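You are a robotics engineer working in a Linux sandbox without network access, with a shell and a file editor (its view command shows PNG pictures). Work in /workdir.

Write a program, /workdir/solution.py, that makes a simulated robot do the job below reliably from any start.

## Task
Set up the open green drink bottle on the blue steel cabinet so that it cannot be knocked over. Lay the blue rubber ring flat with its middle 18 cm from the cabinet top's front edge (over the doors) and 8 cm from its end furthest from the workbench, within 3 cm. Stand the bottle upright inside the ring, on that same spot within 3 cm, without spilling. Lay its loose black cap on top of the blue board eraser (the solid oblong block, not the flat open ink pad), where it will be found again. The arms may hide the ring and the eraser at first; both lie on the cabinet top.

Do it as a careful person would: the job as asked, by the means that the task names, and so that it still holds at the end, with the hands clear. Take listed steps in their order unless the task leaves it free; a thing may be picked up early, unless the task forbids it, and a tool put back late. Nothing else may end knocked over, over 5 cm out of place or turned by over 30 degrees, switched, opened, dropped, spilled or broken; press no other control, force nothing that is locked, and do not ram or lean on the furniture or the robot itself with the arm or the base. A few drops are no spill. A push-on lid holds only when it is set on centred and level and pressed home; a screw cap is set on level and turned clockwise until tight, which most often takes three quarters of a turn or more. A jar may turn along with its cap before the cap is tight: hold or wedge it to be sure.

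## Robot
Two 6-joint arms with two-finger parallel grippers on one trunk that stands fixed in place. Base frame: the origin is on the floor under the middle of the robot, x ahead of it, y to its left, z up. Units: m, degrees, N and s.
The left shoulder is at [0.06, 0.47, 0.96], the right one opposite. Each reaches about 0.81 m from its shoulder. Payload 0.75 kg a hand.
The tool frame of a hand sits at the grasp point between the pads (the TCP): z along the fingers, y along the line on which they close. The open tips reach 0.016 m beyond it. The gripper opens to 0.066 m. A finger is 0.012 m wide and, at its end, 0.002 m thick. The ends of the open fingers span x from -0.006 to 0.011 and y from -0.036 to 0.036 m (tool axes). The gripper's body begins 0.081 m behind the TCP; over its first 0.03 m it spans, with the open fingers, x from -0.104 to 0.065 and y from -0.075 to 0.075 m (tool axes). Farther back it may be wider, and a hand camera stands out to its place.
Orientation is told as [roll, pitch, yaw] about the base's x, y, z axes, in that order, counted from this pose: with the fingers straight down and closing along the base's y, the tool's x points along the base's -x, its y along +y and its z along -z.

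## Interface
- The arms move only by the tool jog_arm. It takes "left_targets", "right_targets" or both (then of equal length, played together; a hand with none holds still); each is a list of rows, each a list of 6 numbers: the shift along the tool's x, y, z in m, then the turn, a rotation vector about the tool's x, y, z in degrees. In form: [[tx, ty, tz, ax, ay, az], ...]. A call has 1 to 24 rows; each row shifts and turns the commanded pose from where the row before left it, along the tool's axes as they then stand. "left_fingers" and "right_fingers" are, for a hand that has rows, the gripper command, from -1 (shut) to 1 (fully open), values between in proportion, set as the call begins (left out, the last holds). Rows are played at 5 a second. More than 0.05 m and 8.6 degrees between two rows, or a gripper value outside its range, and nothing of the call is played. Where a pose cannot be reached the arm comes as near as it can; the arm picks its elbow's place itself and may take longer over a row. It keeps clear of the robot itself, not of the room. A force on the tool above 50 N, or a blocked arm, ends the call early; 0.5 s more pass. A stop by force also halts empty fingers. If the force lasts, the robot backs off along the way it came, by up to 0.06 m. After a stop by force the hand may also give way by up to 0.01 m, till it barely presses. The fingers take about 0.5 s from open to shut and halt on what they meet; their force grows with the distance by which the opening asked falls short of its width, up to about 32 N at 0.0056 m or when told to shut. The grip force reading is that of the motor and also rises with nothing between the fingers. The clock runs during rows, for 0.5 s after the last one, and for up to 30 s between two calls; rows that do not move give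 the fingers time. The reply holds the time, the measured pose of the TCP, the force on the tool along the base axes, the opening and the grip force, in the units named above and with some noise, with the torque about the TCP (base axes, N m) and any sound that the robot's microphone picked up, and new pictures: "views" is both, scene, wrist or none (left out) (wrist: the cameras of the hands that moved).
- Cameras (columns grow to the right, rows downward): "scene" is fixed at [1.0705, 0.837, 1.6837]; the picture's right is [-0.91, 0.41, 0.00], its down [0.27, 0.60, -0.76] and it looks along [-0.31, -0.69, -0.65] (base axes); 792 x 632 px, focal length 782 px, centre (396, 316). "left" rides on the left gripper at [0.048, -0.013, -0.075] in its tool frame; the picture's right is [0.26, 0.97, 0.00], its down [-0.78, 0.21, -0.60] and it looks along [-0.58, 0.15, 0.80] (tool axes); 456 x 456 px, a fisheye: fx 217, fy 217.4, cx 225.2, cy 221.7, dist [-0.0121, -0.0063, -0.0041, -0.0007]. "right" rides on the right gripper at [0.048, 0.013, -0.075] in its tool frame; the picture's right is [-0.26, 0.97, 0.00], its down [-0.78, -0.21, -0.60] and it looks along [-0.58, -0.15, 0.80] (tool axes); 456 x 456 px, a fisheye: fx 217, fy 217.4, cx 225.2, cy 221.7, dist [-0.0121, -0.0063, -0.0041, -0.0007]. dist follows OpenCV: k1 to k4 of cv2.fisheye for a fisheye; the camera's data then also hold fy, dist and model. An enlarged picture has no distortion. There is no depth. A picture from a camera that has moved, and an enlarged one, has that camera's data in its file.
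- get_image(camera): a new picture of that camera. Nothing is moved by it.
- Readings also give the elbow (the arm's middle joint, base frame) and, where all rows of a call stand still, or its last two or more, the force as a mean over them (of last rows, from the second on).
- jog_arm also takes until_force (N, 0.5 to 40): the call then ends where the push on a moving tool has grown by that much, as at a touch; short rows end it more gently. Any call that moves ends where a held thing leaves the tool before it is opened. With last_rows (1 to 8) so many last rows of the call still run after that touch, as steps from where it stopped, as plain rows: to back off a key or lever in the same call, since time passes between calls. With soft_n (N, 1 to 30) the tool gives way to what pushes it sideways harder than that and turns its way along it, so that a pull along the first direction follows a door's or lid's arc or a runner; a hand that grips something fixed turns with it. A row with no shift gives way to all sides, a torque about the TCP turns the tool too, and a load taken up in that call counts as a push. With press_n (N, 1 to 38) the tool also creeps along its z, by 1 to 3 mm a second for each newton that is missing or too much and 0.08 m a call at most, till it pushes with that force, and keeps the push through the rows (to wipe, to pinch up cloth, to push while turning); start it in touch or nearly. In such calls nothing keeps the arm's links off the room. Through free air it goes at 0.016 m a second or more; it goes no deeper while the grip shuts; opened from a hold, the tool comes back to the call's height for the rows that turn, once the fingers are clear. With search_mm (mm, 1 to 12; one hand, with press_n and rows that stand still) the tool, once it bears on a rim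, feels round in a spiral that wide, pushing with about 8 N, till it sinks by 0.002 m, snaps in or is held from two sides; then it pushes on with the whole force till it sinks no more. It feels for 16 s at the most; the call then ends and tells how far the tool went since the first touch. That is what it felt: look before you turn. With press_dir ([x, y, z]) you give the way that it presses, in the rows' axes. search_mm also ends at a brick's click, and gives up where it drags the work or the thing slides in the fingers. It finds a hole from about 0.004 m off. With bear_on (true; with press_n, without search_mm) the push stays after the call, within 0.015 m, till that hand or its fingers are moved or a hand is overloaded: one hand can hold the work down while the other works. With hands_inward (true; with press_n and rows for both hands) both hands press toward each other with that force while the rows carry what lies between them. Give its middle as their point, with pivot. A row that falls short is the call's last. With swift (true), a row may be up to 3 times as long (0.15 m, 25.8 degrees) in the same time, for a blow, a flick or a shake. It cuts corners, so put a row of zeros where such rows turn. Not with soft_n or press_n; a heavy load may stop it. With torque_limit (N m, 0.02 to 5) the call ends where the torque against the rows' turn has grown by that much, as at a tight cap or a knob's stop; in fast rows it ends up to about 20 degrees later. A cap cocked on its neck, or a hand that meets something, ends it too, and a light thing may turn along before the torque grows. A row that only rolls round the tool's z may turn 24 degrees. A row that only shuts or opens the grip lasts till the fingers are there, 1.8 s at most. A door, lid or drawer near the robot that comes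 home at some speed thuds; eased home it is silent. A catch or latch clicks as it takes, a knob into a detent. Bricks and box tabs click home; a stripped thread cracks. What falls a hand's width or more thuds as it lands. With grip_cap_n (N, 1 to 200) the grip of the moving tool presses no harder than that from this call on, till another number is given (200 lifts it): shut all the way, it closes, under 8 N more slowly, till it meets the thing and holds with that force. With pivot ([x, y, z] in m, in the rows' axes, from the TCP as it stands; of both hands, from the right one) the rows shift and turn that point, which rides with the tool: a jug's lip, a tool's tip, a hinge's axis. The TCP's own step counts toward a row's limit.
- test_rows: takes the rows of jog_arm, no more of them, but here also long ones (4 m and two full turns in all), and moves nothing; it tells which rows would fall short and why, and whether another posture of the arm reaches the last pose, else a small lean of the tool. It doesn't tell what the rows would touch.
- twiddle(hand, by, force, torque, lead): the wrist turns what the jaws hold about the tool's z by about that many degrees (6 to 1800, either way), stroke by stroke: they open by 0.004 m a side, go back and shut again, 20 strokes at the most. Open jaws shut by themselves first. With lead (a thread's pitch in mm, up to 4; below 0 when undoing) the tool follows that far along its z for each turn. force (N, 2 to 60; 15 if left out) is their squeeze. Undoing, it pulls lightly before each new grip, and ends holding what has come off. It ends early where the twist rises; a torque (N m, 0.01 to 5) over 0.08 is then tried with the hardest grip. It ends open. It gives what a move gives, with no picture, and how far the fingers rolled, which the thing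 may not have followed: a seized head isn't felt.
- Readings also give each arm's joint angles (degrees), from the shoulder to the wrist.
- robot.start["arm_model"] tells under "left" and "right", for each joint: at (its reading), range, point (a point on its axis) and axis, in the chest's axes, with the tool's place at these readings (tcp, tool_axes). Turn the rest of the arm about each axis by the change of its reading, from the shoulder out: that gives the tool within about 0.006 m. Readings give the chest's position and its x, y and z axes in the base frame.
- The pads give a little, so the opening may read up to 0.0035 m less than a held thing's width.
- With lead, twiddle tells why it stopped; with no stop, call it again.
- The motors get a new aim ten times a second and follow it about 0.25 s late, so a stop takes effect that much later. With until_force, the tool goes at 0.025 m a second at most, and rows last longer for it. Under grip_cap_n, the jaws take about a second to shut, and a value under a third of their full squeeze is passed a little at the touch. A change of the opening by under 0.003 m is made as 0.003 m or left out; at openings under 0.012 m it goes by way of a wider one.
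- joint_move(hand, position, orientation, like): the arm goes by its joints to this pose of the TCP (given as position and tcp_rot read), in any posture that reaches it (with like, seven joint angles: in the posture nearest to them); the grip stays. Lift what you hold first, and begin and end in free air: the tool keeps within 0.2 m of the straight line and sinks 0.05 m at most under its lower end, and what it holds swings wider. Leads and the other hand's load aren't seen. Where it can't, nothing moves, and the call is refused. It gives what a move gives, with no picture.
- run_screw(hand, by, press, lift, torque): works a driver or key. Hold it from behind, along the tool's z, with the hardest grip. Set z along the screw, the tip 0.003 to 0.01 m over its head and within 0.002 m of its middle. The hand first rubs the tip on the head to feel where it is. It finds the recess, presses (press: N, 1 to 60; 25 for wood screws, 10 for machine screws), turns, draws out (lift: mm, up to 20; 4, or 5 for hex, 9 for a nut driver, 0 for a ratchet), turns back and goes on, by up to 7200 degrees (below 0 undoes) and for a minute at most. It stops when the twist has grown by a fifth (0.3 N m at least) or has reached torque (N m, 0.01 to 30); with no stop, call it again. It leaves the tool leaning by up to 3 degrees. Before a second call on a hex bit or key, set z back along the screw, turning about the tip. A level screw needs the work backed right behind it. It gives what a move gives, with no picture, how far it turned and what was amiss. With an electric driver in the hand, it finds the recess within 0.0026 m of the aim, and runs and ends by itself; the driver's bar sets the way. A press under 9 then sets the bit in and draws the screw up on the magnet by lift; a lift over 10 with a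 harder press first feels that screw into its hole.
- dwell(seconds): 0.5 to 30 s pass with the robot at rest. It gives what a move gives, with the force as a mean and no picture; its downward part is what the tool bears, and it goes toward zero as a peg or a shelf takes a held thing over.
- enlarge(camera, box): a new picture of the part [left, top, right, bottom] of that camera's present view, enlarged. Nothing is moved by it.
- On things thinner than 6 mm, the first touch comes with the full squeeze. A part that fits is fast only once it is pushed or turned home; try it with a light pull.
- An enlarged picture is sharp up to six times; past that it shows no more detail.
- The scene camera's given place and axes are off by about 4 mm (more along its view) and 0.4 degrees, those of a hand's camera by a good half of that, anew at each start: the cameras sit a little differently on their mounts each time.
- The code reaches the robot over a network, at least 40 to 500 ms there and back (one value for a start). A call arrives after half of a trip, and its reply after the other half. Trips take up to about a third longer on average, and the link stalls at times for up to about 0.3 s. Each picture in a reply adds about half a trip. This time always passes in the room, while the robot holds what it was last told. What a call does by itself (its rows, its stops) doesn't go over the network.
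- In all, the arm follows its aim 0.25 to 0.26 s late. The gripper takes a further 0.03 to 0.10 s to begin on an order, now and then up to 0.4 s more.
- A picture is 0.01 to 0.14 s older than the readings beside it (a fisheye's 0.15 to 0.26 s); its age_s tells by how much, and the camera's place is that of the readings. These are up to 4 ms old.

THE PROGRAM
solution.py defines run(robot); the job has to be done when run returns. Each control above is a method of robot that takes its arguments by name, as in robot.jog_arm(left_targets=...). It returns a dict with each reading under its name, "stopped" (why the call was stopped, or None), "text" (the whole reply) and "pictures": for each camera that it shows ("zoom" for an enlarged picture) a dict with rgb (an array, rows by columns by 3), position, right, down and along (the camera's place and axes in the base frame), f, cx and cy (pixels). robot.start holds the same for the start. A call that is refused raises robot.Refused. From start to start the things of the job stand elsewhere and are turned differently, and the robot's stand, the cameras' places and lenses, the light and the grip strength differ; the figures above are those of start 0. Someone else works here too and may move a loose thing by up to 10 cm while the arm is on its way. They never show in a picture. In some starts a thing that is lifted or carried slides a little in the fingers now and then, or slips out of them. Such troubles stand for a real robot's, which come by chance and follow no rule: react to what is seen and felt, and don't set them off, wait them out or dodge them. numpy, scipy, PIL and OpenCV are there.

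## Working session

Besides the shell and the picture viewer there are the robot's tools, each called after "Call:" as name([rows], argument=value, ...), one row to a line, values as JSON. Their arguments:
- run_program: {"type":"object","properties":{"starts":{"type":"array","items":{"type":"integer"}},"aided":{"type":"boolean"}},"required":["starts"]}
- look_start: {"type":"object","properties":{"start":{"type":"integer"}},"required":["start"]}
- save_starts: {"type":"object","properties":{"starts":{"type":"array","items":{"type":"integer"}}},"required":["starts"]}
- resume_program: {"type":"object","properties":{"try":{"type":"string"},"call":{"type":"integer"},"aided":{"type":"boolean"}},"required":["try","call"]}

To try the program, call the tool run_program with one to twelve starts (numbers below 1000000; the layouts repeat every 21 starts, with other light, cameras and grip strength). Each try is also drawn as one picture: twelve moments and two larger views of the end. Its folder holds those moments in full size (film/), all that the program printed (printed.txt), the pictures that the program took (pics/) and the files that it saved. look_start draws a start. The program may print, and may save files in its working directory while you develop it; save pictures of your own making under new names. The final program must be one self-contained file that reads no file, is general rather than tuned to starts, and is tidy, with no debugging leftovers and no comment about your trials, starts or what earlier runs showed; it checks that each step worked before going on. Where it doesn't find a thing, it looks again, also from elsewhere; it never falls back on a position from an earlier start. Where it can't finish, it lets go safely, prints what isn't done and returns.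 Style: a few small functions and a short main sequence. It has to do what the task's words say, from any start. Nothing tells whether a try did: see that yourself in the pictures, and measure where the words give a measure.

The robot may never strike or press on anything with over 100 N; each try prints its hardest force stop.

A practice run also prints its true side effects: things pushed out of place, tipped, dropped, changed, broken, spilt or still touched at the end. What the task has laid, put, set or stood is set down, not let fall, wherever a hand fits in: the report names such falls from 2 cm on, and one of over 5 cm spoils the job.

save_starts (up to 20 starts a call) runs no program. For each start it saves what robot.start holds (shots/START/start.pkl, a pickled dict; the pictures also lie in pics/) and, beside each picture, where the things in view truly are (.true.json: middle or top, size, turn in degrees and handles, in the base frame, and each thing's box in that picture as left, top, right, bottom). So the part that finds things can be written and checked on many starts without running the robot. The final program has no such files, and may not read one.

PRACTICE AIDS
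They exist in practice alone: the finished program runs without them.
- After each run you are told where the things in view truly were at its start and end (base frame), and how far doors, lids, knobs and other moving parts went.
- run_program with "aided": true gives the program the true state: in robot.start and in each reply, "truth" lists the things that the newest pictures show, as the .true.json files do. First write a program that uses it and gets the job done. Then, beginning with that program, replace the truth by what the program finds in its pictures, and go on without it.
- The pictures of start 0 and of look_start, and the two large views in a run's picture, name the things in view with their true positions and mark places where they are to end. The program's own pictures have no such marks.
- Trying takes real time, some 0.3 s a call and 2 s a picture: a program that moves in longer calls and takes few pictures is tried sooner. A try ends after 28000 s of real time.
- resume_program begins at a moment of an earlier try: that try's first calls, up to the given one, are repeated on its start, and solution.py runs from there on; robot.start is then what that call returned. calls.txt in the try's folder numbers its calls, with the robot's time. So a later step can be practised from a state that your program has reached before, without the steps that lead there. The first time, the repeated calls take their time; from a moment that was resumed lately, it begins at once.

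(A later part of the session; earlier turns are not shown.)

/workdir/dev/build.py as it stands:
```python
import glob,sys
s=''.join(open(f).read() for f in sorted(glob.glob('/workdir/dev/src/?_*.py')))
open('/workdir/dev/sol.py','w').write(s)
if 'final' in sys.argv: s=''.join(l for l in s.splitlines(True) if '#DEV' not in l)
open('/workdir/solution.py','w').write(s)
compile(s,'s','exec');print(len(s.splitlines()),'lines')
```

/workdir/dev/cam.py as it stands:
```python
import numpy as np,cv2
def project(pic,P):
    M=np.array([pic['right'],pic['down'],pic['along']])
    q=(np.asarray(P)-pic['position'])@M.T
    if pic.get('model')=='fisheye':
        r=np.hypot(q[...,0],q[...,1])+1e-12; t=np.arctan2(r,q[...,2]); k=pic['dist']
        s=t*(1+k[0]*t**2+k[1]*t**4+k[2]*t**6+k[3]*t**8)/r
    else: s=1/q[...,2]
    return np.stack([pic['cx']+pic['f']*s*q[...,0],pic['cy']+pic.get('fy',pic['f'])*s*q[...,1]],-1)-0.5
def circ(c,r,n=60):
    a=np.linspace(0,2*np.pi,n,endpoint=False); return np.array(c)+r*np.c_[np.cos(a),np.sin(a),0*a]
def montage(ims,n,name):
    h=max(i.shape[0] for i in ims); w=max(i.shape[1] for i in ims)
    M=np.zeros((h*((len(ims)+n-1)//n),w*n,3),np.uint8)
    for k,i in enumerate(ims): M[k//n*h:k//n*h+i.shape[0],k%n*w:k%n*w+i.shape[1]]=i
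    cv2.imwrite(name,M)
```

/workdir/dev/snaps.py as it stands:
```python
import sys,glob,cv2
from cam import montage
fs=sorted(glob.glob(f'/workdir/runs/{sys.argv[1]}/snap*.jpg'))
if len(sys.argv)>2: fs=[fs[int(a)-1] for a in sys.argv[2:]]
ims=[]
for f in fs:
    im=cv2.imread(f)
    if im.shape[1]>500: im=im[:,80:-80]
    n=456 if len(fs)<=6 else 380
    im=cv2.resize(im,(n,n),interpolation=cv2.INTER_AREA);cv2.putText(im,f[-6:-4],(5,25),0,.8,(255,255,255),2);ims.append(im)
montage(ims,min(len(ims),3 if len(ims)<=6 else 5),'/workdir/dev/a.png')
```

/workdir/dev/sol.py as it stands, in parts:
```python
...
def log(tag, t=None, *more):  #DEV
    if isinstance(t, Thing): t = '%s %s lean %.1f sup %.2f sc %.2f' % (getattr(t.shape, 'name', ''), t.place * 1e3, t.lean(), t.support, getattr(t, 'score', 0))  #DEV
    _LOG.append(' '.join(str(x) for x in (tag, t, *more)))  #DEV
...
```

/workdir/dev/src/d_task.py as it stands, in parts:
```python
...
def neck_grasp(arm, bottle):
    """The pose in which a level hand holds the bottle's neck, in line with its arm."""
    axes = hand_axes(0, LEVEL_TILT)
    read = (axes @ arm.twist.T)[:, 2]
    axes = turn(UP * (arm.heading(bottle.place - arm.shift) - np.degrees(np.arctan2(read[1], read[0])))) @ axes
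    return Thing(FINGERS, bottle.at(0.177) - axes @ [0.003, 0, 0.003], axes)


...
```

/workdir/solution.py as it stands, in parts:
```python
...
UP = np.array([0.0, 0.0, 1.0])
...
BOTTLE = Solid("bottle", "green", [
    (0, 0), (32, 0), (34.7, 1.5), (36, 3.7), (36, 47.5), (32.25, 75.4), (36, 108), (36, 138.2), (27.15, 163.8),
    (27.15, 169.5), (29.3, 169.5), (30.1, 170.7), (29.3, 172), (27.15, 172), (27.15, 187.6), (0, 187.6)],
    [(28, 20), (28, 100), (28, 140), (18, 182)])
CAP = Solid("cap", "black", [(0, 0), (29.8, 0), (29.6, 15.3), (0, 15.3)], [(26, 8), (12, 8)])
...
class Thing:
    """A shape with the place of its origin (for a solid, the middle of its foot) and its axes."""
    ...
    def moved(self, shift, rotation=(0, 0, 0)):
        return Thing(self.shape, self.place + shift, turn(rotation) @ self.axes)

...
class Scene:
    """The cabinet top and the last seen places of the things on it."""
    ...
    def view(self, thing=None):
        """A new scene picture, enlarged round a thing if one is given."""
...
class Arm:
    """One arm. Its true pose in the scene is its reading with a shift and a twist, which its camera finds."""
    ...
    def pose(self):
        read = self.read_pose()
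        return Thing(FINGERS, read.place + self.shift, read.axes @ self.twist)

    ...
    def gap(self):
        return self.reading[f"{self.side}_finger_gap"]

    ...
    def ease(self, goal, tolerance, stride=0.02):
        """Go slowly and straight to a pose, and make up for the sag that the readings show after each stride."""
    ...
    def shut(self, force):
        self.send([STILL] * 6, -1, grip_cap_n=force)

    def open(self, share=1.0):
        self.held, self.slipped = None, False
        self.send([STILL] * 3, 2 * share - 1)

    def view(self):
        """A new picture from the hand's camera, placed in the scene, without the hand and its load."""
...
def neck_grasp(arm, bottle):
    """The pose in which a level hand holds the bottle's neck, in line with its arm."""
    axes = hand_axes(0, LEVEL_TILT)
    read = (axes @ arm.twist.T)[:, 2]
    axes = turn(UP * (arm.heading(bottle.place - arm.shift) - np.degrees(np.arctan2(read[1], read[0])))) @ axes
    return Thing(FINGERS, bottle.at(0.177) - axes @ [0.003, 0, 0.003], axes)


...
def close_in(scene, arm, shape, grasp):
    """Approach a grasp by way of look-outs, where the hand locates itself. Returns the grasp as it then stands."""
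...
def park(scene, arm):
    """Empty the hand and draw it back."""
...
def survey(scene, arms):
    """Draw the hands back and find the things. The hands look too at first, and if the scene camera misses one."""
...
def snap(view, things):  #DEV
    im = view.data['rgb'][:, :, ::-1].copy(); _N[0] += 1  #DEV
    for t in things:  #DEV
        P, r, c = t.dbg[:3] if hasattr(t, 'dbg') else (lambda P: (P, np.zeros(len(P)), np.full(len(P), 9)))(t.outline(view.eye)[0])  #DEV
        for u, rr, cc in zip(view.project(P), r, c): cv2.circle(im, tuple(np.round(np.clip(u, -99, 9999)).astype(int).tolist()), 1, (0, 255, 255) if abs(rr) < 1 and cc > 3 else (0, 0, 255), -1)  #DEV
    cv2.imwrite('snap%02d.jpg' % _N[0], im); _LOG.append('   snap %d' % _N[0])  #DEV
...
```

```bash
cd /workdir/dev && f() { grep -v snap /workdir/runs/021_start$1/log.txt | sed -E 's/ +/ /g; s/\[ /[/g; s/ F \[[^]]*\]//; s/ q \[[^]]*\]//; s/ lid .*//; s/held bottle \[[^]]*\]/held/; s/ sc [0-9.]+//' | grep -m1 -A$3 -E "$2" | cut -c1-110; }; f 48 "^gap" 18; echo; f 64 "^gap 0.05" 30; echo; f 61 "^gap 0.05" 22
```

```text
gap 0.0224
 . 88.4 r n6 miss [1.2 -0.1 -1.7] at [677.9 -179.9 938.5] gap 22.4 
travel right [-320.3 -144.3 33.5] [-320.3 -144.3 33.5] [-301.4 -7.3 41. ] [-301.4 -7.3 41. ] worst 0.00
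 . 91.4 r n16 miss [34.7 -45.2 0.9] at [626.8 -116.5 946.4] gap 0.6 stopped in row 11 (right hand): the held t
TROUBLE the right arm was stopped: stopped in row 11 (right hand): the held thing left the tool; the commanded
 . 93.0 r n3 miss [0.4 -0.1 0.2] at [627.2 -116.6 946.6] gap 39.6 
travel right [-309.8 -64. 41.9] [-309.8 -64. 41.9] [-682.3 193.3 257.7] [-682.3 193.3 257.7] worst 0.00
 . 98.6 r n24 miss [39.7 8.1 -16.8] at [222.2 -199.1 1143.2] gap 39.6 
 . 100.2 r n4 miss [-3.1 -1.1 2.7] at [179.4 -208.3 1162.7] gap 39.6 
 . 101.2 r n0 miss [-0.8 -0.4 -2.8] at [181.7 -207.6 1157.2] gap 39.6 
 . 102.8 r n3 miss [-0.7 -0.1 -3.2] at [181.8 -207.3 1156.8] gap 65.7 
find bottle [450.1 79. 904.8] lean 0.3 sup 0.95 [-297.3 192.5 0. ]
find eraser [727.1 156.7 906.3] lean 0.3 sup 0.99 [-49.4 46.4 0. ]
find ring [621.8 -77.1 905.8] lean 0.3 sup 0.94 [-291. -39.5 0. ]
find cap [517.8 133.7 905.2] lean 0.3 sup 0.94 [-210.9 181.5 0. ]
 truth ring [-289.2 -38.8 11. ] t0 ttle [-295.1 191.9 94. ] t0
plan ring right 0.00 [42. 4.4 0. ] [42. 4.5 0. ]
travel right [-682.9 193.7 254.5] [-682.9 193.7 254.5] [-352.8 -80.5 79.3] [-352.8 -80.5 79.3] worst 0.00
 . 112.2 r n24 miss [-1.6 0.6 -6.3] at [607.5 -158.5 977.6] gap 65.7 

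gap 0.0517
 . 141.4 r n5 miss [0.4 0.9 -12. ] at [422.7 118.1 1078.9] gap 51.7 
 . 142.4 r n2 miss [0.4 1.1 -6.2] at [422.7 118.3 1084.7] gap 51.7 
 . 143.4 r n2 miss [0.1 0.7 -1.7] at [422.4 117.9 1089.2] gap 51.7 
held lean 0.7 sup 0.92 vs expected [1. 2.6 0.4] top [-329.1 173.4 14.7]
 truth ring [-292. 47.3 11. ] t0 ttle [-328.3 175. 109. ] t1
held lean 0.7 sup 0.92 vs expected [-0. 0. 0.3] top [-329.1 173.5 15. ]
 truth ring [-292. 47.3 11. ] t0 ttle [-328.3 175. 109. ] t1
 . 145.7 r n3 miss [0.1 0.1 -1.7] at [422.7 118.6 1099. ] gap 51.7 
 . 146.9 r n3 miss [2. -0.9 -0.1] at [424.8 118.2 1112.2] gap 51.7 
held lean 0.1 sup 0.93 vs expected [0.2 0.7 0.3] top [-328.5 171.9 38.3]
 truth ring [-292. 47.3 11. ] t0 ttle [-327.1 173.4 132. ] t0
 . 150.7 r n13 miss [-1.2 -0.7 0.4] at [543.8 68.3 1112.7] gap 50.3 
check ring [548.8 61.7 890.9] lean 0.1 sup 0.98 [0. -0. 0.]
held lean 2.7 sup 0.90 vs expected [-1. -2.6 -9.9] top [-297. 45.2 28.5]
 truth ring [-292. 47.3 11. ] t0 ttle [-296.2 47.8 125. ] t3
 . 152.5 r n2 miss [1.9 -1.9 -0. ] at [550.7 74. 1111.1] gap 50.3 
 . 153.5 r n2 miss [1. -0.5 0.4] at [549.8 75.4 1111.5] gap 50.3 
held lean 1.3 sup 0.90 vs expected [-0.5 -0.1 -0.4] top [-292.9 45.4 27. ]
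 truth ring [-292. 47.3 11. ] t0 ttle [-289. 48.3 124. ] t1
 . 155.4 r n4 miss [0.2 0.3 -1.1] at [550.7 77.8 1098.4] gap 50.0 
held lean 0.2 sup 0.87 vs expected [0.2 0.5 0.3] top [-294. 46. 14.3]
 truth ring [-292. 47.3 11. ] t0 ttle [-289. 48.3 111. ] t0
 . 157.1 r n2 miss [-1.5 1.3 0.8] at [549.7 79.6 1092.9] gap 50.0 
 . 159.5 r n9 miss [-2.5 0.5 4.6] at [548.7 78.8 1081.7] gap 50.0 
held lean 0.7 sup 0.87 vs expected [0.7 0.8 -0.3] top [-292.1 48.1 -2.7]
 truth ring [-292. 47.3 11. ] t0 ttle [-289.5 50.5 94. ] t0
 . 161.5 r n3 miss [-2.4 0.4 6. ] at [548.8 78.7 1083.1] gap 66.0 
 . 164.9 r n14 miss [-1.6 -1.1 13.7] at [520.8 47.5 1141.8] gap 66.0 
travel right [-328.4 51.6 246.4] [-328.4 51.6 246.4] [-630.4 185.5 265.3] [-630.4 185.5 265.3] worst 0.00
 . 169.3 r n19 miss [-0.9 -2.1 17.6] at [228.1 -109.7 1177.7] gap 66.0 

gap 0.0521
 . 274.8 r n5 miss [-0.1 1.1 -3.2] at [450.1 43.9 1098.3] gap 52.4 
held lean 0.5 sup 0.84 vs expected [0.3 -1. -12.3] top [-343.6 168.7 0.5]
 truth ring [-297.6 46.6 11. ] t0 ttle [-343.7 168.5 94. ] t0
TROUBLE the bottle has slid in the fingers
held lean 0.5 sup 0.84 vs expected [0.1 -0.2 -0.1] top [-343.7 168.6 0.4]
 truth ring [-297.6 46.6 11. ] t0 ttle [-343.7 168.5 94. ] t0
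held lean 0.5 sup 0.84 vs expected [-0. 0. 0.] top [-343.7 168.6 0.5]
 truth ring [-297.6 46.6 11. ] t0 ttle [-343.7 168.5 94. ] t0
held lean 0.5 sup 0.84 vs expected [-0. 0.1 0.1] top [-343.6 168.6 0.5]
 truth ring [-297.6 46.6 11. ] t0 ttle [-343.7 168.5 94. ] t0
 . 283.6 r n2 miss [0.2 0.6 -4.3] at [450.9 45.2 1101.5] gap 51.1 
 . 284.9 r n2 miss [0.5 0.7 -3.9] at [451.2 45.3 1101.9] gap 51.1 
 . 286.3 r n2 miss [0.6 0.7 -3.7] at [451.3 45.3 1102.1] gap 50.9 
 . 287.7 r n2 miss [-0.9 1.6 -2.4] at [449.8 46.2 1103.4] gap 50.9 
 . 290.5 r n9 miss [-0.9 -0.7 9.7] at [449.8 43.9 1100.5] gap 50.9 
held lean 0.1 sup 0.84 vs expected [-1.3 -0.5 -2. ] top [-342.3 169.2 0.8]
 truth ring [-297.6 46.6 11. ] t0 ttle [-342.9 169.1 94. ] t1
 . 293.7 r n3 miss [-0.8 -0.3 8.4] at [449.9 44.3 1099.2] gap 65.9 
 . 297.3 r n13 miss [-0.6 -0.7 10.3] at [424.6 12.1 1154.5] gap 65.9 
travel right [-384.3 169. 248. ] [-384.3 169. 248. ] [-601.3 243.2 252.5] [-601.3 243.2 252.5] worst 0.00
 . 301.2 r n15 miss [1.4 -1.5 12.8] at [230.3 -109. 1172.5] gap 65.9 
 . 302.4 r n0 miss [0.8 -1.2 0.9] at [229.7 -108.7 1160.6] gap 65.9 
```

```bash
cd /workdir/dev && cat > test_neck.txt <<'EOF'
def _run(robot):
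    scene, arms = Scene(robot), [Arm(robot, "right"), Arm(robot, "left")]
    survey(scene, arms); arm = arms[0]
    g = close_in(scene, arm, BOTTLE, neck_grasp(arm, scene.things[BOTTLE]))
    for dz in (4, 0, -3, -6, -9, -11, -13, -15, -17, -20):
        arm.ease(g.moved(UP * dz / 1e3), 0.001, 0.015); arm.shut(200)
        print('%.1f: %.1f' % (177 + (arm.pose().place - g.place)[2] * 1e3, arm.gap() * 1e3), end=' | ')
        if dz in (0, -9, -15): snap(scene.view(Thing(CAP, g.place)), []); snap(arm.view(), [])
        arm.open()
    park(scene, arm)
EOF
python3 build.py; cat test_neck.txt >> /workdir/solution.py
```

```text
1133 lines
```

Call:
run_program(starts=[63,47], aided=true)

```text
start 63: the program ran to its end; ended at 174 s after 97 calls; force stops 0; side effects: none; picture: runs/022_start63/film.png
truly, at the start (base frame, m): ball ring middle [0.627, -0.137, 0.91], turned 139.0 degrees; steel cabinet top top [0.778, 0.151, 0.9], turned -136.0 degrees; drink bottle middle [0.414, 0.055, 0.994], turned -119.0 degrees; lid middle [0.501, 0.138, 0.908], turned 134.0 degrees; board eraser middle [0.671, 0.085, 0.915], turned -31.0 degrees
truly, at the end (base frame, m): ball ring middle [0.627, -0.137, 0.91], turned 139.0 degrees; steel cabinet top top [0.778, 0.151, 0.9], turned -136.0 degrees; drink bottle middle [0.413, 0.055, 0.994], turned -119.0 degrees; lid middle [0.501, 0.138, 0.908], turned 134.0 degrees; board eraser middle [0.671, 0.085, 0.915], turned -31.0 degrees
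180.4: 51.7 | 176.8: 52.0 | 174.5: 51.7 | 170.6: 52.0 | 167.2: 53.5 | 165.6: 54.5 | 163.4: 56.5 | 166.9: 53.7 | 160.5: 57.8 | 160.2: 58.3 |

start 47: the program ran to its end; ended at 170 s after 91 calls; force stops 0; side effects: none; picture: runs/022_start47/film.png
truly, at the start (base frame, m): ball ring middle [0.623, -0.053, 0.913], turned -118.0 degrees; steel cabinet top top [0.719, 0.231, 0.902], turned -129.0 degrees; drink bottle middle [0.368, 0.087, 0.996], turned -80.0 degrees; lid middle [0.446, 0.18, 0.91], turned 141.0 degrees; board eraser middle [0.632, 0.172, 0.917], turned -91.0 degrees
truly, at the end (base frame, m): ball ring middle [0.623, -0.053, 0.913], turned -118.0 degrees; steel cabinet top top [0.719, 0.231, 0.902], turned -129.0 degrees; drink bottle middle [0.368, 0.087, 0.996], turned -81.0 degrees; lid middle [0.446, 0.18, 0.91], turned 141.0 degrees; board eraser middle [0.632, 0.172, 0.917], turned -91.0 degrees
181.1: 52.2 | 175.7: 51.8 | 173.7: 52.2 | 173.1: 51.8 | 167.3: 53.0 | 166.2: 54.1 | 164.1: 55.4 | 162.2: 56.5 | 161.1: 57.3 | 156.6: 60.2 |
```

```bash
cd /workdir/dev && python3 snaps.py 022_start63 6 8 10 7 9 11
```

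```text
(no output)
```

View /workdir/dev/a.png

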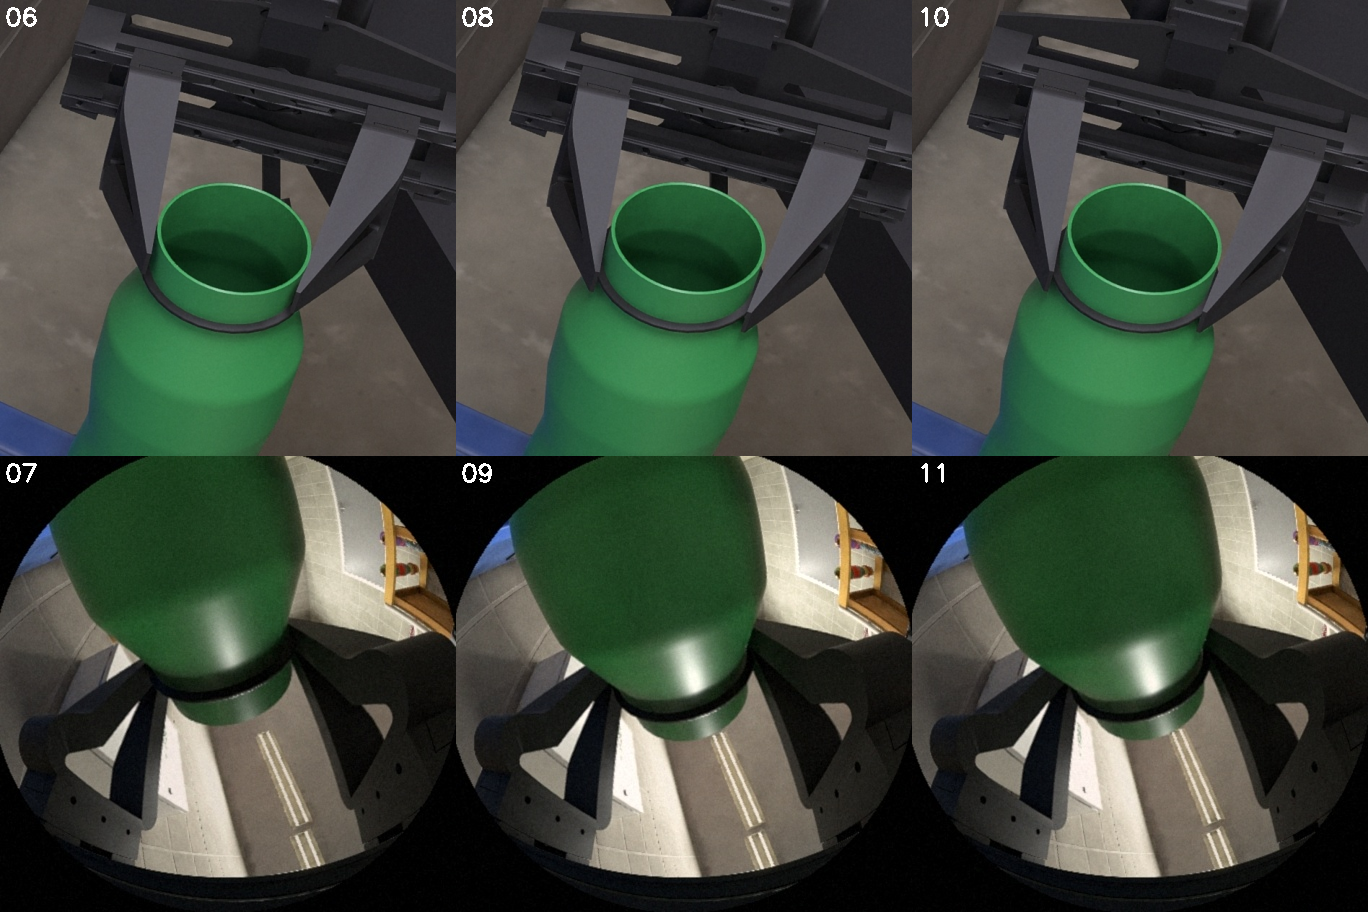

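```bash
cd /workdir/dev && sed -i 's/bottle.at(0.177)/bottle.at(0.171)/' src/d_task.py && python3 - <<'EOF'
import glob,re,numpy as np
np.set_printoptions(precision=1,suppress=True,linewidth=200)
def nums(s): return np.array(re.findall(r'-?\d+\.?\d*(?:e[-+]\d+)?',s),float)
W=[];E=[];WR=[];E2=[]
for d in sorted(glob.glob('/workdir/runs/01[68]_start*')+glob.glob('/workdir/runs/021_start*')):
    L=[l for l in open(d+'/log.txt').read().splitlines() if not l.startswith('  . ') and 'snap' not in l]
    for i,l in enumerate(L):
        if l.startswith('gap') and L[i+1].startswith('travel'):
            n=nums(L[i+1]);(W if float(l.split()[1])>.055 else WR).append((n[-1],d[-2:],n[2:12:3]))
        if l.startswith('believed cap'):
            t=nums(re.sub(r' t\d+','',L[i+1]))[6:9];E.append(np.r_[t-nums(l)[:3],t[2]-8-65])
        if l.startswith('believed2'):E2.append(t-nums(l[10:]))
print(*sorted(W,key=lambda w:-w[0])[:8],sep='\n');print('ring',*sorted(WR,key=lambda w:-w[0])[:4],sep='\n')
for e in(np.array(E),np.array(E2)):print(e.mean(0),e.std(0),e.min(0),e.max(0))
EOF
```

```text
(np.float64(0.29), '29', array([34.6, 34.6, 83.1, 83.1]))
(np.float64(0.18), '28', array([36.4, 36.4, 84.3, 84.3]))
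(np.float64(0.07), '24', array([32.5, 32.5, 83. , 83. ]))
(np.float64(0.06), '22', array([35.7, 35.7, 84.9, 84.9]))
(np.float64(0.06), '64', array([35.6, 35.6, 84.9, 84.9]))
(np.float64(0.05), '42', array([35. , 35. , 84.6, 84.6]))
(np.float64(0.05), '46', array([34. , 34. , 83.2, 83.2]))
(np.float64(0.04), '45', array([32.5, 32.5, 83. , 83. ]))
ring
(np.float64(0.94), '49', array([36.5, 36.5, 41.2, 41.2]))
(np.float64(0.56), '56', array([34.8, 34.8, 42.6, 42.6]))
(np.float64(0.37), '61', array([34.1, 34.1, 41.4, 41.4]))
(np.float64(0.31), '35', array([34.6, 34.6, 40.5, 40.5]))
[ 1.1  0.7  1.1 -3.1] [4.2 2.  3.  3.1] [-10.5  -4.7  -7.2 -11. ] [13.4  6.6  9.9  3. ]
[ 1.2 -0.2  0.4] [1.1 1.8 1. ] [-0.3 -2.9 -2.6] [4.9 4.5 1.9]
```

```bash
cd /workdir/dev; cat build.py; wc -l src/*; cat src/a_vision.py
```

```text
import glob,sys
s=''.join(open(f).read() for f in sorted(glob.glob('/workdir/dev/src/?_*.py')))
open('/workdir/dev/sol.py','w').write(s)
if 'final' in sys.argv: s=''.join(l for l in s.splitlines(True) if '#DEV' not in l)
open('/workdir/solution.py','w').write(s)
compile(s,'s','exec');print(len(s.splitlines()),'lines')
  353 src/a_vision.py
  150 src/b_world.py
  283 src/c_arm.py
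  317 src/d_task.py
   30 src/z_dev.py
 1133 total
"""Lay the ring on its spot on the cabinet, stand the bottle in it and lay the cap on the eraser.

Things are found by matching their known outlines to picture edges, and all places are kept in the scene
camera's frame. The arms' readings are only rough, so a hand locates itself with its own camera before a grip.
"""
from itertools import product

import cv2
import numpy as np
from scipy.spatial.transform import Rotation

UP = np.array([0.0, 0.0, 1.0])


class Trouble(Exception):
    """A step did not work out."""


# ---------------------------------------------------------------- geometry

def unit(v):
    return v / (np.linalg.norm(v, axis=-1, keepdims=True) + 1e-12)


def level(v):
    return v * [1, 1, 0]


def apart(a, b):
    return np.linalg.norm(a - b)


def turn(vector):
    """The matrix of a rotation vector in degrees."""
    return Rotation.from_rotvec(vector, degrees=True).as_matrix()


def turn_vector(matrix):
    return Rotation.from_matrix(matrix).as_rotvec(degrees=True)


def grid(step, *half_ranges):
    """The points of a centred grid, as rows."""
    ticks = [np.arange(-round(half / step), round(half / step) + 1) * step for half in half_ranges]
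    return np.stack(np.meshgrid(*ticks, indexing="ij"), -1).reshape(-1, len(ticks))


def subdivide(points, step):
    parts = [np.linspace(a, b, int(np.linalg.norm((b - a)[:2]) / step) + 1, endpoint=False)
             for a, b in zip(points[:-1], points[1:])]
    return np.vstack(parts + [points[-1:]])


def sweep(path, profile):
    """Points of an (outward, height) profile at each (x, y, outward x, outward y) station of a path."""
    plan = path[:, None, :2] + path[:, None, 2:] * profile[:, :1]
    return np.dstack([plan, np.broadcast_to(profile[:, 1], plan.shape[:2])])


def spread_evenly(lengths, count):
    """Indices of `count` pieces that lie evenly along a line made of pieces of these lengths."""
    return np.searchsorted(np.cumsum(lengths), (np.arange(count) + 0.5) / count * lengths.sum())


class Solid:
    """A profile of (outward, height) points in mm, swept round a point or a rectangular core.

    The `probes` are swept likewise and give the points that must show the solid's colour.
    """

    def __init__(self, name, colour, profile, probes, core=(0, 0)):
        self.name, self.colour = name, colour
        self.profile, self.core = np.array(profile) / 1000, np.array(core) / 1000
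        self.height = self.profile[:, 1].max()
        self.radius = self.profile[:, 0].max() + np.linalg.norm(self.core)
        angles = np.radians(np.arange(2.5, 365, 5))
        outward = np.c_[np.cos(angles), np.sin(angles)]
        path = subdivide(np.c_[np.sign(outward) * self.core, outward], max(0.004, self.radius / 40))[:-1]
        self.mesh = sweep(path, subdivide(self.profile, 0.004))
        along = np.roll(self.mesh, -1, 0) - self.mesh
        self.normals = unit(np.cross(along[:, :-1] + along[:, 1:], np.diff(self.mesh, axis=1)))
        stations = spread_evenly(np.linalg.norm(along[:, 1], axis=1), 48 // len(probes))
        self.probes = sweep(path[stations], np.array(probes) / 1000).reshape(-1, 3)

    def distance(self, points):
        """The signed distance of points from the surface."""
        outward = np.linalg.norm(np.maximum(np.abs(points[..., :2]) - self.core, 0), axis=-1)
        q = np.stack([outward + 1e-6, points[..., 2]], -1)[..., None, :] - self.profile[:-1]
        side = np.diff(self.profile, axis=0)
        share = np.clip((q * side).sum(-1) / (side * side).sum(-1), 0, 1)
        gap = np.linalg.norm(q - share[..., None] * side, axis=-1).min(-1)
        spanned = (q[..., 1] > 0) != (q[..., 1] > side[:, 1])
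        crossed = spanned & ((q[..., 1] * side[:, 0] - q[..., 0] * side[:, 1]) * side[:, 1] > 0)
        return np.where(crossed.sum(-1) % 2, -gap, gap)

    def outline(self, eye):
        """The silhouette and crease pieces seen from an eye: middles, spans, and which lie in the foot's shadow."""
        mesh, normals = self.mesh, self.normals
        front = ((eye - mesh[:, :-1]) * normals).sum(-1) > 0
        sharp = (normals[:, :-1] * normals[:, 1:]).sum(-1) < 0.3
        i, j = np.nonzero((front[:, :-1] != front[:, 1:]) | (front[:, 1:] & sharp))
        k, m = np.nonzero(front != np.roll(front, 1, 0))
        first = np.vstack([mesh[i, j + 1], mesh[k, m]])
        second = np.vstack([mesh[(i + 1) % len(mesh), j + 1], mesh[k, m + 1]])
        middles, spans = (first + second) / 2, second - first
        rays = middles + np.geomspace(0.004, 0.12, 14)[:, None, None] * unit(eye - middles)
        seen = (self.distance(rays).min(0) > -0.0003) & (np.linalg.norm(spans, axis=1) > 0.0012)
        return middles[seen], spans[seen], middles[seen, 2] < min(0.009, self.height - 0.005)


class Fingers:
    """The edges of the open fingers that a hand's camera sees, in the tool frame."""
    colour, height = "black", 0.0
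    probes = np.array([[0.003, y, z] for y in (-0.036, 0.036) for z in (0.01, 0.005, 0.0, -0.005)])
    EDGES = np.array([[(-1.4, 33, 16), (-24.9, 39.6, -50)], [(-1.4, 33, 16), (8.1, 33, 16)],
                      [(-2.3, 36.1, -15), (-16.6, 40.1, -55)], [(5.1, 36.1, -15), (11.1, 39.1, -45)],
                      [(-6.2, 40.2, -55.9), (16.8, 40.2, -55.9)], [(8.1, 36.4, 16), (18.8, 57.3, -35)]]) / 1000

    def outline(self, eye):
        edges = np.vstack([self.EDGES, self.EDGES * [1, -1, 1]])
        ends = np.linspace(edges[:, 0], edges[:, 1], 12)
        middles, spans = ((ends[1:] + ends[:-1]) / 2).reshape(-1, 3), np.diff(ends, axis=0).reshape(-1, 3)
        return middles, spans, np.zeros(len(middles), bool)


class Group:
    """Several things taken as one rigid shape, with its origin at the first."""

    def __init__(self, things):
        self.things = [thing.moved(-things[0].place) for thing in things]
        first = things[0].shape
        self.colour, self.height = first.colour, first.height
        self.probes = self.things[0].placed(first.probes[first.distance(first.probes) < 0.001])

    def outline(self, eye):
        parts = []
        for thing in self.things:
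            pieces = thing.outline(eye)
            seen = ~hidden(pieces[0], eye, [other for other in self.things if other is not thing])
            parts.append([piece[seen] for piece in pieces])
        return [np.concatenate(column) for column in zip(*parts)]


FINGERS = Fingers()
TUBE = np.radians(np.arange(0, 361, 15))
RING = Solid("ring", "blue", np.c_[52 + 10.8 * np.sin(TUBE), 10.7 - 10.7 * np.cos(TUBE)], [(52, 18)])
BOTTLE = Solid("bottle", "green", [
    (0, 0), (32, 0), (34.7, 1.5), (36, 3.7), (36, 47.5), (32.25, 75.4), (36, 108), (36, 138.2), (27.15, 163.8),
    (27.15, 169.5), (29.3, 169.5), (30.1, 170.7), (29.3, 172), (27.15, 172), (27.15, 187.6), (0, 187.6)],
    [(28, 20), (28, 100), (28, 140), (18, 182)])
CAP = Solid("cap", "black", [(0, 0), (29.8, 0), (29.6, 15.3), (0, 15.3)], [(26, 8), (12, 8)])
ERASER = Solid("eraser", "blue", [
    (0, 0), (3.8, 0), (2, 8), (4.3, 9.5), (5, 12), (5, 24.5), (4, 27.4), (2.2, 29), (0, 29.6)],
    [(-4, 20), (8, 36), (16, 46)], core=(21, 56))  # blue also just outside it, unlike the ink pad in its dark case
TOP = Solid("cabinet top", "blue", [(0, -1), (1, -1), (1, 0), (0, 0)], [(-10, 0)], core=(374.5, 223.3))


class Thing:
    """A shape with the place of its origin (for a solid, the middle of its foot) and its axes."""

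    def __init__(self, shape, place, axes=np.eye(3)):
        self.shape, self.place, self.axes = shape, np.array(place, float), axes
        self.support = 0.0

    def at(self, height):
        return self.place + self.axes[:, 2] * height

    def middle(self):
        return self.at(self.shape.height / 2)

    def lean(self):
        return np.degrees(np.arccos(min(1.0, self.axes[2, 2])))

    def moved(self, shift, rotation=(0, 0, 0)):
        return Thing(self.shape, self.place + shift, turn(rotation) @ self.axes)

    def local(self, points):
        return (points - self.place) @ self.axes

    def placed(self, points):
        return points @ self.axes.T + self.place

    def toward(self, goal, share):
        return self.moved(share * (goal.place - self.place), share * turn_vector(goal.axes @ self.axes.T))

    def carried(self, before, after):
        """Where this thing gets to if it moves rigidly with another that goes from `before` to `after`."""
        return Thing(self.shape, after.placed(before.local(self.place)), after.axes @ before.axes.T @ self.axes)

    def distance(self, points):
        return self.shape.distance(self.local(points))

    def outline(self, eye):
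        middles, spans, shadowed = self.shape.outline(self.local(eye))
        return self.placed(middles), spans @ self.axes.T, shadowed


def hidden(points, eye, things):
    """Which points the things on the cabinet top hide from an eye."""
    covered, rays = np.zeros(len(points), bool), unit(eye - points)
    for thing in (thing for thing in things if thing.shape is not TOP):
        nearest = ((thing.middle() - points) * rays).sum(1)
        ways = nearest + np.linspace(-1, 1, 15)[:, None] * np.hypot(thing.shape.radius, thing.shape.height / 2)
        covered |= thing.distance(points + np.maximum(ways, 0.003)[..., None] * rays).min(0) < 0.002
    return covered


# ---------------------------------------------------------------- matching shapes to pictures

SEEN, PLAIN = 0.62, 0.83  # the shares of an outline on edges from which a thing is seen, and seen beyond doubt


class View:
    """A picture with its camera; `valid` marks the pixels that may be used."""

    def __init__(self, picture):
        self.data = picture
        self.eye = np.array(picture["position"], float)
        self.axes = np.array([picture["right"], picture["down"], picture["along"]], float).T
        self.rgb = cv2.GaussianBlur(picture["rgb"].astype(np.float32), (0, 0), 0.8)
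        self.valid = np.ones(self.rgb.shape[:2], np.float32)

    def project(self, points):
        data, q = self.data, (points - self.eye) @ self.axes
        if data.get("model") == "fisheye":
            off = np.hypot(q[..., 0], q[..., 1]) + 1e-9
            angle = np.arctan2(off, q[..., 2])
            scale = angle * np.polyval([*data["dist"][::-1], 1], np.minimum(angle, 1.4) ** 2) / off
        else:
            scale = 1 / np.maximum(q[..., 2], 0.01)
        focal = np.array([data["f"], data.get("fy", data["f"])])
        return q[..., :2] * scale[..., None] * focal + [data["cx"] - 0.5, data["cy"] - 0.5]

    def pixel_size(self, point):
        return np.linalg.norm(point - self.eye) / self.data["f"]

    def blank(self, corners):
        """Leave out the pixels that a convex body with these corners covers."""
        hull = cv2.convexHull(np.clip(self.project(corners), -20000, 20000).astype(np.int32))
        cv2.polylines(cv2.fillConvexPoly(self.valid, hull, 0), [hull], True, 0, 7)

    def outline(self, thing, hiders, whole=False):
        """A thing's usable outline pieces: middles, picture normals, picture lengths, and which are shadowed."""
        points, spans, shadowed = thing.outline(self.eye)
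        seen = ~hidden(points, self.eye, hiders) & (whole or sample(self.valid, self.project(points)[None])[0] > 0.99)
        step = (self.project(points + spans / 2) - self.project(points - spans / 2))[seen]
        return points[seen], unit(step[:, ::-1] * [1, -1]), np.linalg.norm(step, axis=1), shadowed[seen]

    def mask(self, colour):
        red, green, blue = np.moveaxis(self.rgb + 4, 2, 0)
        masks = {"green": (green > 1.25 * red) & (green > 1.08 * blue),
                 "blue": (blue > 1.35 * red) & (blue > 1.1 * green)}
        masks["black"] = ~masks["green"] & ((blue < 1.35 * red) | (blue < 40)) & (green < 125)
        return masks[colour] * self.valid

    def edge_field(self):
        """The direction of the edge at each pixel as a doubled angle, with a length of up to one."""
        logs = np.log(self.rgb + 20)
        logs = 2 * logs - logs.mean(2, keepdims=True)
        gx, gy = cv2.Sobel(logs, -1, 1, 0) / 8, cv2.Sobel(logs, -1, 0, 1) / 8
        xx, xy, yy = (gx * gx).sum(2), (gx * gy).sum(2), (gy * gy).sum(2)
        grain = 5 * np.median((xx + yy)[self.valid > 0]) + 1e-4
        return np.dstack([xx - yy, 2 * xy]) * (self.valid / (xx + yy + grain))[..., None]


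def sample(image, pixels):
    """Interpolated image values at a table of pixel positions; zero outside the image."""
    pixels = np.clip(pixels, -9, 9999).astype(np.float32)
    return np.concatenate([cv2.remap(image, pixels[i:i + 30000], None, cv2.INTER_LINEAR)
                           for i in range(0, len(pixels), 30000)])


def search(view, guesses, step, shifts=np.zeros(3), rotations=np.zeros(3), hiders=(), count=1):
    """The best distinct matches of edges and colour among guesses, each tried with rows of shifts or rotations."""
    (shifts, rotations), whole = np.broadcast_arrays(shifts, rotations), np.abs(shifts).max() > 0.1
    mask, step_px = view.mask(guesses[0].shape.colour), step / view.pixel_size(guesses[0].middle())
    bounded = np.maximum(mask, view.mask("blue")) if isinstance(guesses[0].shape, Group) else mask
    field = view.edge_field() * cv2.dilate(bounded, np.ones((5, 5)))[..., None]
    maps = np.dstack([cv2.GaussianBlur(field, (0, 0), max(0.7, 0.45 * step_px)), mask, view.valid])
    scores, centres = np.zeros((len(guesses), len(shifts))), np.zeros((len(guesses), len(shifts), 2))
    for guess, score, centre in zip(guesses, scores, centres):
        points, normals, lengths, _ = view.outline(guess, hiders, whole)
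        if len(points) < 20:
            continue
        picks = spread_evenly(lengths, 80)
        points, (nx, ny) = np.vstack([points[picks], guess.placed(guess.shape.probes)]), normals[picks].T
        pixels = view.project((points - guess.place) @ turn(-rotations) + guess.place + shifts[:, None])
        edges, probes = np.split(sample(maps, pixels), [80], axis=1)
        score += (edges[..., 0] * (nx * nx - ny * ny) + edges[..., 1] * 2 * nx * ny).sum(1)
        score /= 20 + 0.75 * edges[..., 3].sum(1)
        score *= 0.1 + 0.9 * (probes[..., 2].sum(1) / (probes[..., 3].sum(1) + 1)) ** 2
        centre += pixels.mean(1)
    matches = []
    for _ in range(count):
        i, j = np.unravel_index(scores.argmax(), scores.shape)
        matches.append(guesses[i].moved(shifts[j], rotations[j]))
        matches[-1].score = scores[i, j]  #DEV
        scores[np.linalg.norm(centres - centres[i, j], axis=-1) < (6 if whole else 2) * step_px] = -1
    return matches


def edge_offsets(view, pixels, normals, reach, shadowed):
    """For outline pixels, the way along the normal to the clearest edge nearby, and that edge's contrast."""
    steps = np.arange(-reach - 2, reach + 2.1, 0.5)
    line = pixels[:, None] + steps[:, None] * normals[:, None]
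    sideways = (normals[:, ::-1] * [1, -1])[:, None]
    colours = sum(sample(view.rgb, line + k * sideways) for k in range(-2, 3)) / 5
    change = colours[:, 2:] - colours[:, :-2]
    in_brightness = (change * unit(colours[:, 1:-1] + 8)).sum(-1) ** 2
    in_hue = np.maximum((change * change).sum(-1) - in_brightness, 0)
    slope = np.sqrt(6 * in_hue + in_brightness * ~shadowed[:, None]) * 100 / (colours.mean((1, 2))[:, None] + 30)
    steps, before, here, after = steps[2:-2], slope[:, :-2], slope[:, 1:-1], slope[:, 2:]
    merit = np.sqrt(here) * (here >= before) * (here >= after) * np.exp(-(steps / reach) ** 2)
    pick = np.arange(len(pixels)), merit.argmax(1)
    fine = (after - before)[pick] / (np.abs(2 * here - before - after)[pick] + 1e-6) / 4
    return steps[pick[1]] + np.clip(fine, -0.25, 0.25), here[pick] * (merit[pick] > 0)


def fit(view, guess, slack, reach, hiders=()):
    """Pull a thing's outline onto edges within reach. slack: the doubt in its x, y, z (m) and turns (degrees).

    The result's `support` is the share of its outline that came to lie on edges.
    """
    slack, state, thing = np.array(slack, float), np.zeros(6), guess
    pixel = view.pixel_size(guess.middle())
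    for reach_px in np.geomspace(max(reach / pixel, 3), max(0.0018 / pixel, 2), 8):
        points, normals, lengths, shadowed = view.outline(thing, hiders)
        if len(points) < 20:
            return guess.moved(0)
        pixels = view.project(points)
        offsets, contrast = edge_offsets(view, pixels, normals, reach_px, shadowed)
        motions = [*np.eye(3), *(np.radians(np.cross(axis, points - thing.place)) for axis in np.eye(3))]
        effect = np.stack([((view.project(points + 1e-5 * m) - pixels) * normals).sum(1) * 1e5
                           for m in motions], 1) * slack
        trust, step = lengths / lengths.mean() * np.clip(contrast / 6, 0, 1) ** 2, np.zeros(6)
        for spread in np.geomspace(reach_px, reach_px / 4, 5):
            weighted = effect.T * (0.2 * trust / (1 + ((offsets - effect @ step) / spread) ** 2) ** 2)
            step = np.linalg.solve(weighted @ effect + np.eye(6), weighted @ offsets - state)
        state += step
        thing = guess.moved((state * slack)[:3], (state * slack)[3:])
    on_edge = (np.abs(offsets - effect @ step) < reach_px / 2.5) & (contrast > 3)
    thing.support = float(np.average(on_edge, weights=lengths * np.where(shadowed, 0.3, 1)))
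    thing.dbg = points, offsets - effect @ step, contrast, normals  #DEV
    thing.score = getattr(guess, 'score', 0)  #DEV
    return thing


def clearest(fits):
    return max(fits, key=lambda thing: thing.support)


def best_fit(view, guesses, slack, reach, hiders=()):
    return clearest(fit(view, guess, slack, reach, hiders) for guess in guesses)
```

```bash
cd /workdir/dev; cat src/b_world.py
```

```text
# ---------------------------------------------------------------- the cabinet and what is on it

CABINET_HEIGHT = 0.9
# In the cabinet top's frame: x toward the workbench, y toward the doors, z up.
CABINET_BLOCK = np.array([(-0.376, -0.225, -0.9), (0.376, 0.225, 0.0)])
RING_SPOT = np.array([CABINET_BLOCK[0, 0] + 0.08, CABINET_BLOCK[1, 1] - 0.18, 0.0])
WALL_BLOCK = np.array([(-3.0, -1.0, -0.9), (3.0, -0.225, 2.0)])
FIRST_AID_BLOCK = np.array([(-0.185, -0.23, 0.345), (0.19, -0.062, 0.8)])
RESTING, AFLOAT = [0.01, 0.01, 0.0001, 0.05, 0.05, 3], [0.03, 0.03, 0.03, 3, 3, 0]


def block_corners(block):
    return np.stack(np.meshgrid(*block.T), -1).reshape(-1, 3)


def block_distance(block, points):
    beyond = np.abs(points - block.mean(0)) - (block[1] - block[0]) / 2
    return np.linalg.norm(np.maximum(beyond, 0), axis=-1) + np.minimum(beyond.max(-1), 0)


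class Scene:
    """The cabinet top and the last seen places of the things on it."""

    def __init__(self, robot):
        self.robot, self.top, self.things = robot, None, {}
        self.camera = View(robot.start["pictures"]["scene"])

    def view(self, thing=None):
        """A new scene picture, enlarged round a thing if one is given."""
        if thing is None:
            view = View(self.robot.get_image(camera="scene")["pictures"]["scene"])
        else:
            size = np.array(self.camera.valid.shape[::-1])
            half = max(0.085, thing.shape.height / 2 + 0.025) / self.camera.pixel_size(thing.middle())
            middle = np.clip(self.camera.project(thing.middle()), half, size - half)
            box = np.r_[middle - half, middle + half].astype(int).tolist()
            view = View(self.robot.enlarge(camera="scene", box=box)["pictures"]["zoom"])
        if self.top is not None:
            view.blank(self.top.placed(block_corners(FIRST_AID_BLOCK)))
        return view

    def others(self, shape):
        return [thing for thing in self.things.values() if thing.shape is not shape]

    def find_top(self):
        """Find the cabinet top as the blue oblong of its size."""
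        view = self.view()
        spots = grid(0.02, 0.6, 0.7, 0) + [0.7, 0, CABINET_HEIGHT]
        blue = spots[sample(view.mask("blue"), view.project(spots)[None])[0] > 0.5]
        if not len(blue):
            raise Trouble("the cabinet is not to be seen")
        guesses = [Thing(TOP, np.median(blue, 0), turn(UP * yaw)) for yaw in range(0, 180, 3)]
        top = search(view, guesses, 0.016, grid(0.016, 0.26, 0.26, 0))[0]
        # The back stands against the wall, so the doors are on the robot's side.
        top = top.moved(0, UP * (180 if top.local(np.zeros(3))[1] < 0 else 0))
        view.blank(top.placed(block_corners(FIRST_AID_BLOCK)))
        guesses = [top.moved((top.place - view.eye) * farther, UP * yaw)
                   for yaw in grid(0.75, 3) for farther in grid(0.01, 0.03)]
        top = search(view, guesses, 0.005, grid(0.005, 0.06, 0.06, 0))[0]
        # A seam near each end looks like an edge, so the end is put where the blue stops.
        strips = grid(0.002, 0.04, 0.16, 0).reshape(41, -1, 3) + [-TOP.core[0], 0.04, 0]
        blue = sample(view.mask("blue"), view.project(top.placed(strips))) > 0.5
        if blue[-1].any():
            top = top.moved(top.axes[:, 0] * (0.041 - 0.002 * np.median(blue[:, blue[-1]].sum(0))))
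        top = fit(view, top, [0.02, 0.02, 0.02, 0.4, 0.4, 1], 0.008)
        log('top', top)  #DEV
        if top.support < 0.4:
            raise Trouble("the cabinet top is not to be seen")
        self.top = top

    def range_top(self):
        """Set the top's distance from the camera by the apparent size of the bottle, which is seen more sharply."""
        if self.find(BOTTLE, AFLOAT):
            foot, eye = self.top.local(np.array([self.things[BOTTLE].place, self.camera.eye]))[:, 2]
            self.top = self.top.moved((self.camera.eye - self.top.place) * foot / eye)

    def measure(self, guess, slack, doubt=0.03, carried=()):
        """Fit a thing in an enlarged picture, near where it is thought to be."""
        view, hiders = self.view(guess), [*self.others(guess.shape), *carried]
        keep('measure', view, self, guess.shape, guess.place, guess.axes, slack is AFLOAT, doubt)  #DEV
        here = fit(view, guess, slack, 0.004, hiders)
        if here.support > PLAIN:
            return here
        plane, turns = guess.axes, grid(2.5, 0, 0, 5 if guess.shape is ERASER else 0)
        if slack is AFLOAT:
            plane, turns = view.axes, grid(3, 6, 6, 0)
        matches = search(view, [guess.moved(0, rotation) for rotation in turns], 0.002,
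                         grid(0.002, doubt, doubt, 0) @ plane.T, hiders=hiders, count=4)
        beside = best_fit(view, matches, slack, 0.004, hiders)
        return beside if beside.support > here.support + 0.08 else here

    def rested(self, thing, height=0.0):
        """The thing lying flat straight below, at a height over the top."""
        yaw = np.degrees(np.arctan2(*(thing.axes[:, 0] @ self.top.axes)[1::-1]))
        return Thing(thing.shape, self.top.placed(level(self.top.local(thing.place)) + UP * height),
                     self.top.axes @ turn(UP * yaw))

    def sweep_top(self, view, shape, count):
        """The best matches for a shape that lies anywhere on the top."""
        middle = np.array([-0.18, 0.0, 0.0])
        guesses = [Thing(shape, self.top.placed(middle), self.top.axes @ turn(UP * yaw))
                   for yaw in (np.arange(0, 180, 7.5) if shape is ERASER else [0])]
        return search(view, guesses, 0.005, (grid(0.005, 0.36, 0.21, 0) - middle) @ self.top.axes.T, count=count)

    def guesses(self, shape):
        if shape in self.things:
            yield self.things[shape]
        if shape is CAP and ERASER in self.things:
            yield Thing(CAP, self.things[ERASER].at(ERASER.height), self.top.axes)
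        yield from self.sweep_top(self.view(), shape, 5)

    def note(self, thing):
        """Keep a fit if it is good enough. Any oblong fits much of the eraser, so a new place of it must be plain."""
        log('find', thing, self.top.local(thing.place) * 1e3)  #DEV
        stayed = thing.shape in self.things and apart(self.things[thing.shape].place, thing.place) < 0.015
        seen = thing.support > (PLAIN if thing.shape is ERASER and not stayed else SEEN)
        if seen:
            self.things[thing.shape] = thing
        return seen

    def find(self, shape, slack=RESTING):
        """Look for a thing where it was last, then all over the top. False if it is not seen."""
        if not any(self.note(self.measure(guess, slack)) for guess in self.guesses(shape)):
            self.things.pop(shape, None)
        return shape in self.things

    def recheck(self, shape, carried=()):
        """Whether a thing is still "there", is "moved" or is "unseen"; carried things may hide a part of it."""
        seen = self.measure(self.things[shape], RESTING, 0.05, carried)
        log('check', seen, (seen.place - self.things[shape].place) * 1e3)  #DEV
        if seen.support < SEEN:
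            return "unseen"
        return "moved" if apart(seen.place, self.things[shape].place) > 0.008 else "there"

    def need(self, shape):
        if shape not in self.things:
            raise Trouble(f"the {shape.name} is not to be seen")
        return self.things[shape]

    def clearance(self, points, radii, skip=()):
        """For poses x spheres: the least gap to each obstacle as a share of the gap that is wished for there."""
        local = self.top.local(points)
        gaps = [(block_distance(WALL_BLOCK, local), 0.03), (block_distance(FIRST_AID_BLOCK, local), 0.04)]
        if TOP not in skip:
            gaps.append((block_distance(CABINET_BLOCK, local), 0.012))
        gaps += [(thing.distance(points), 0.04 if shape is BOTTLE else 0.015)
                 for shape, thing in self.things.items() if shape not in skip]
        return np.stack([(gap - radii).min(-1) / wish for gap, wish in gaps], -1)
```

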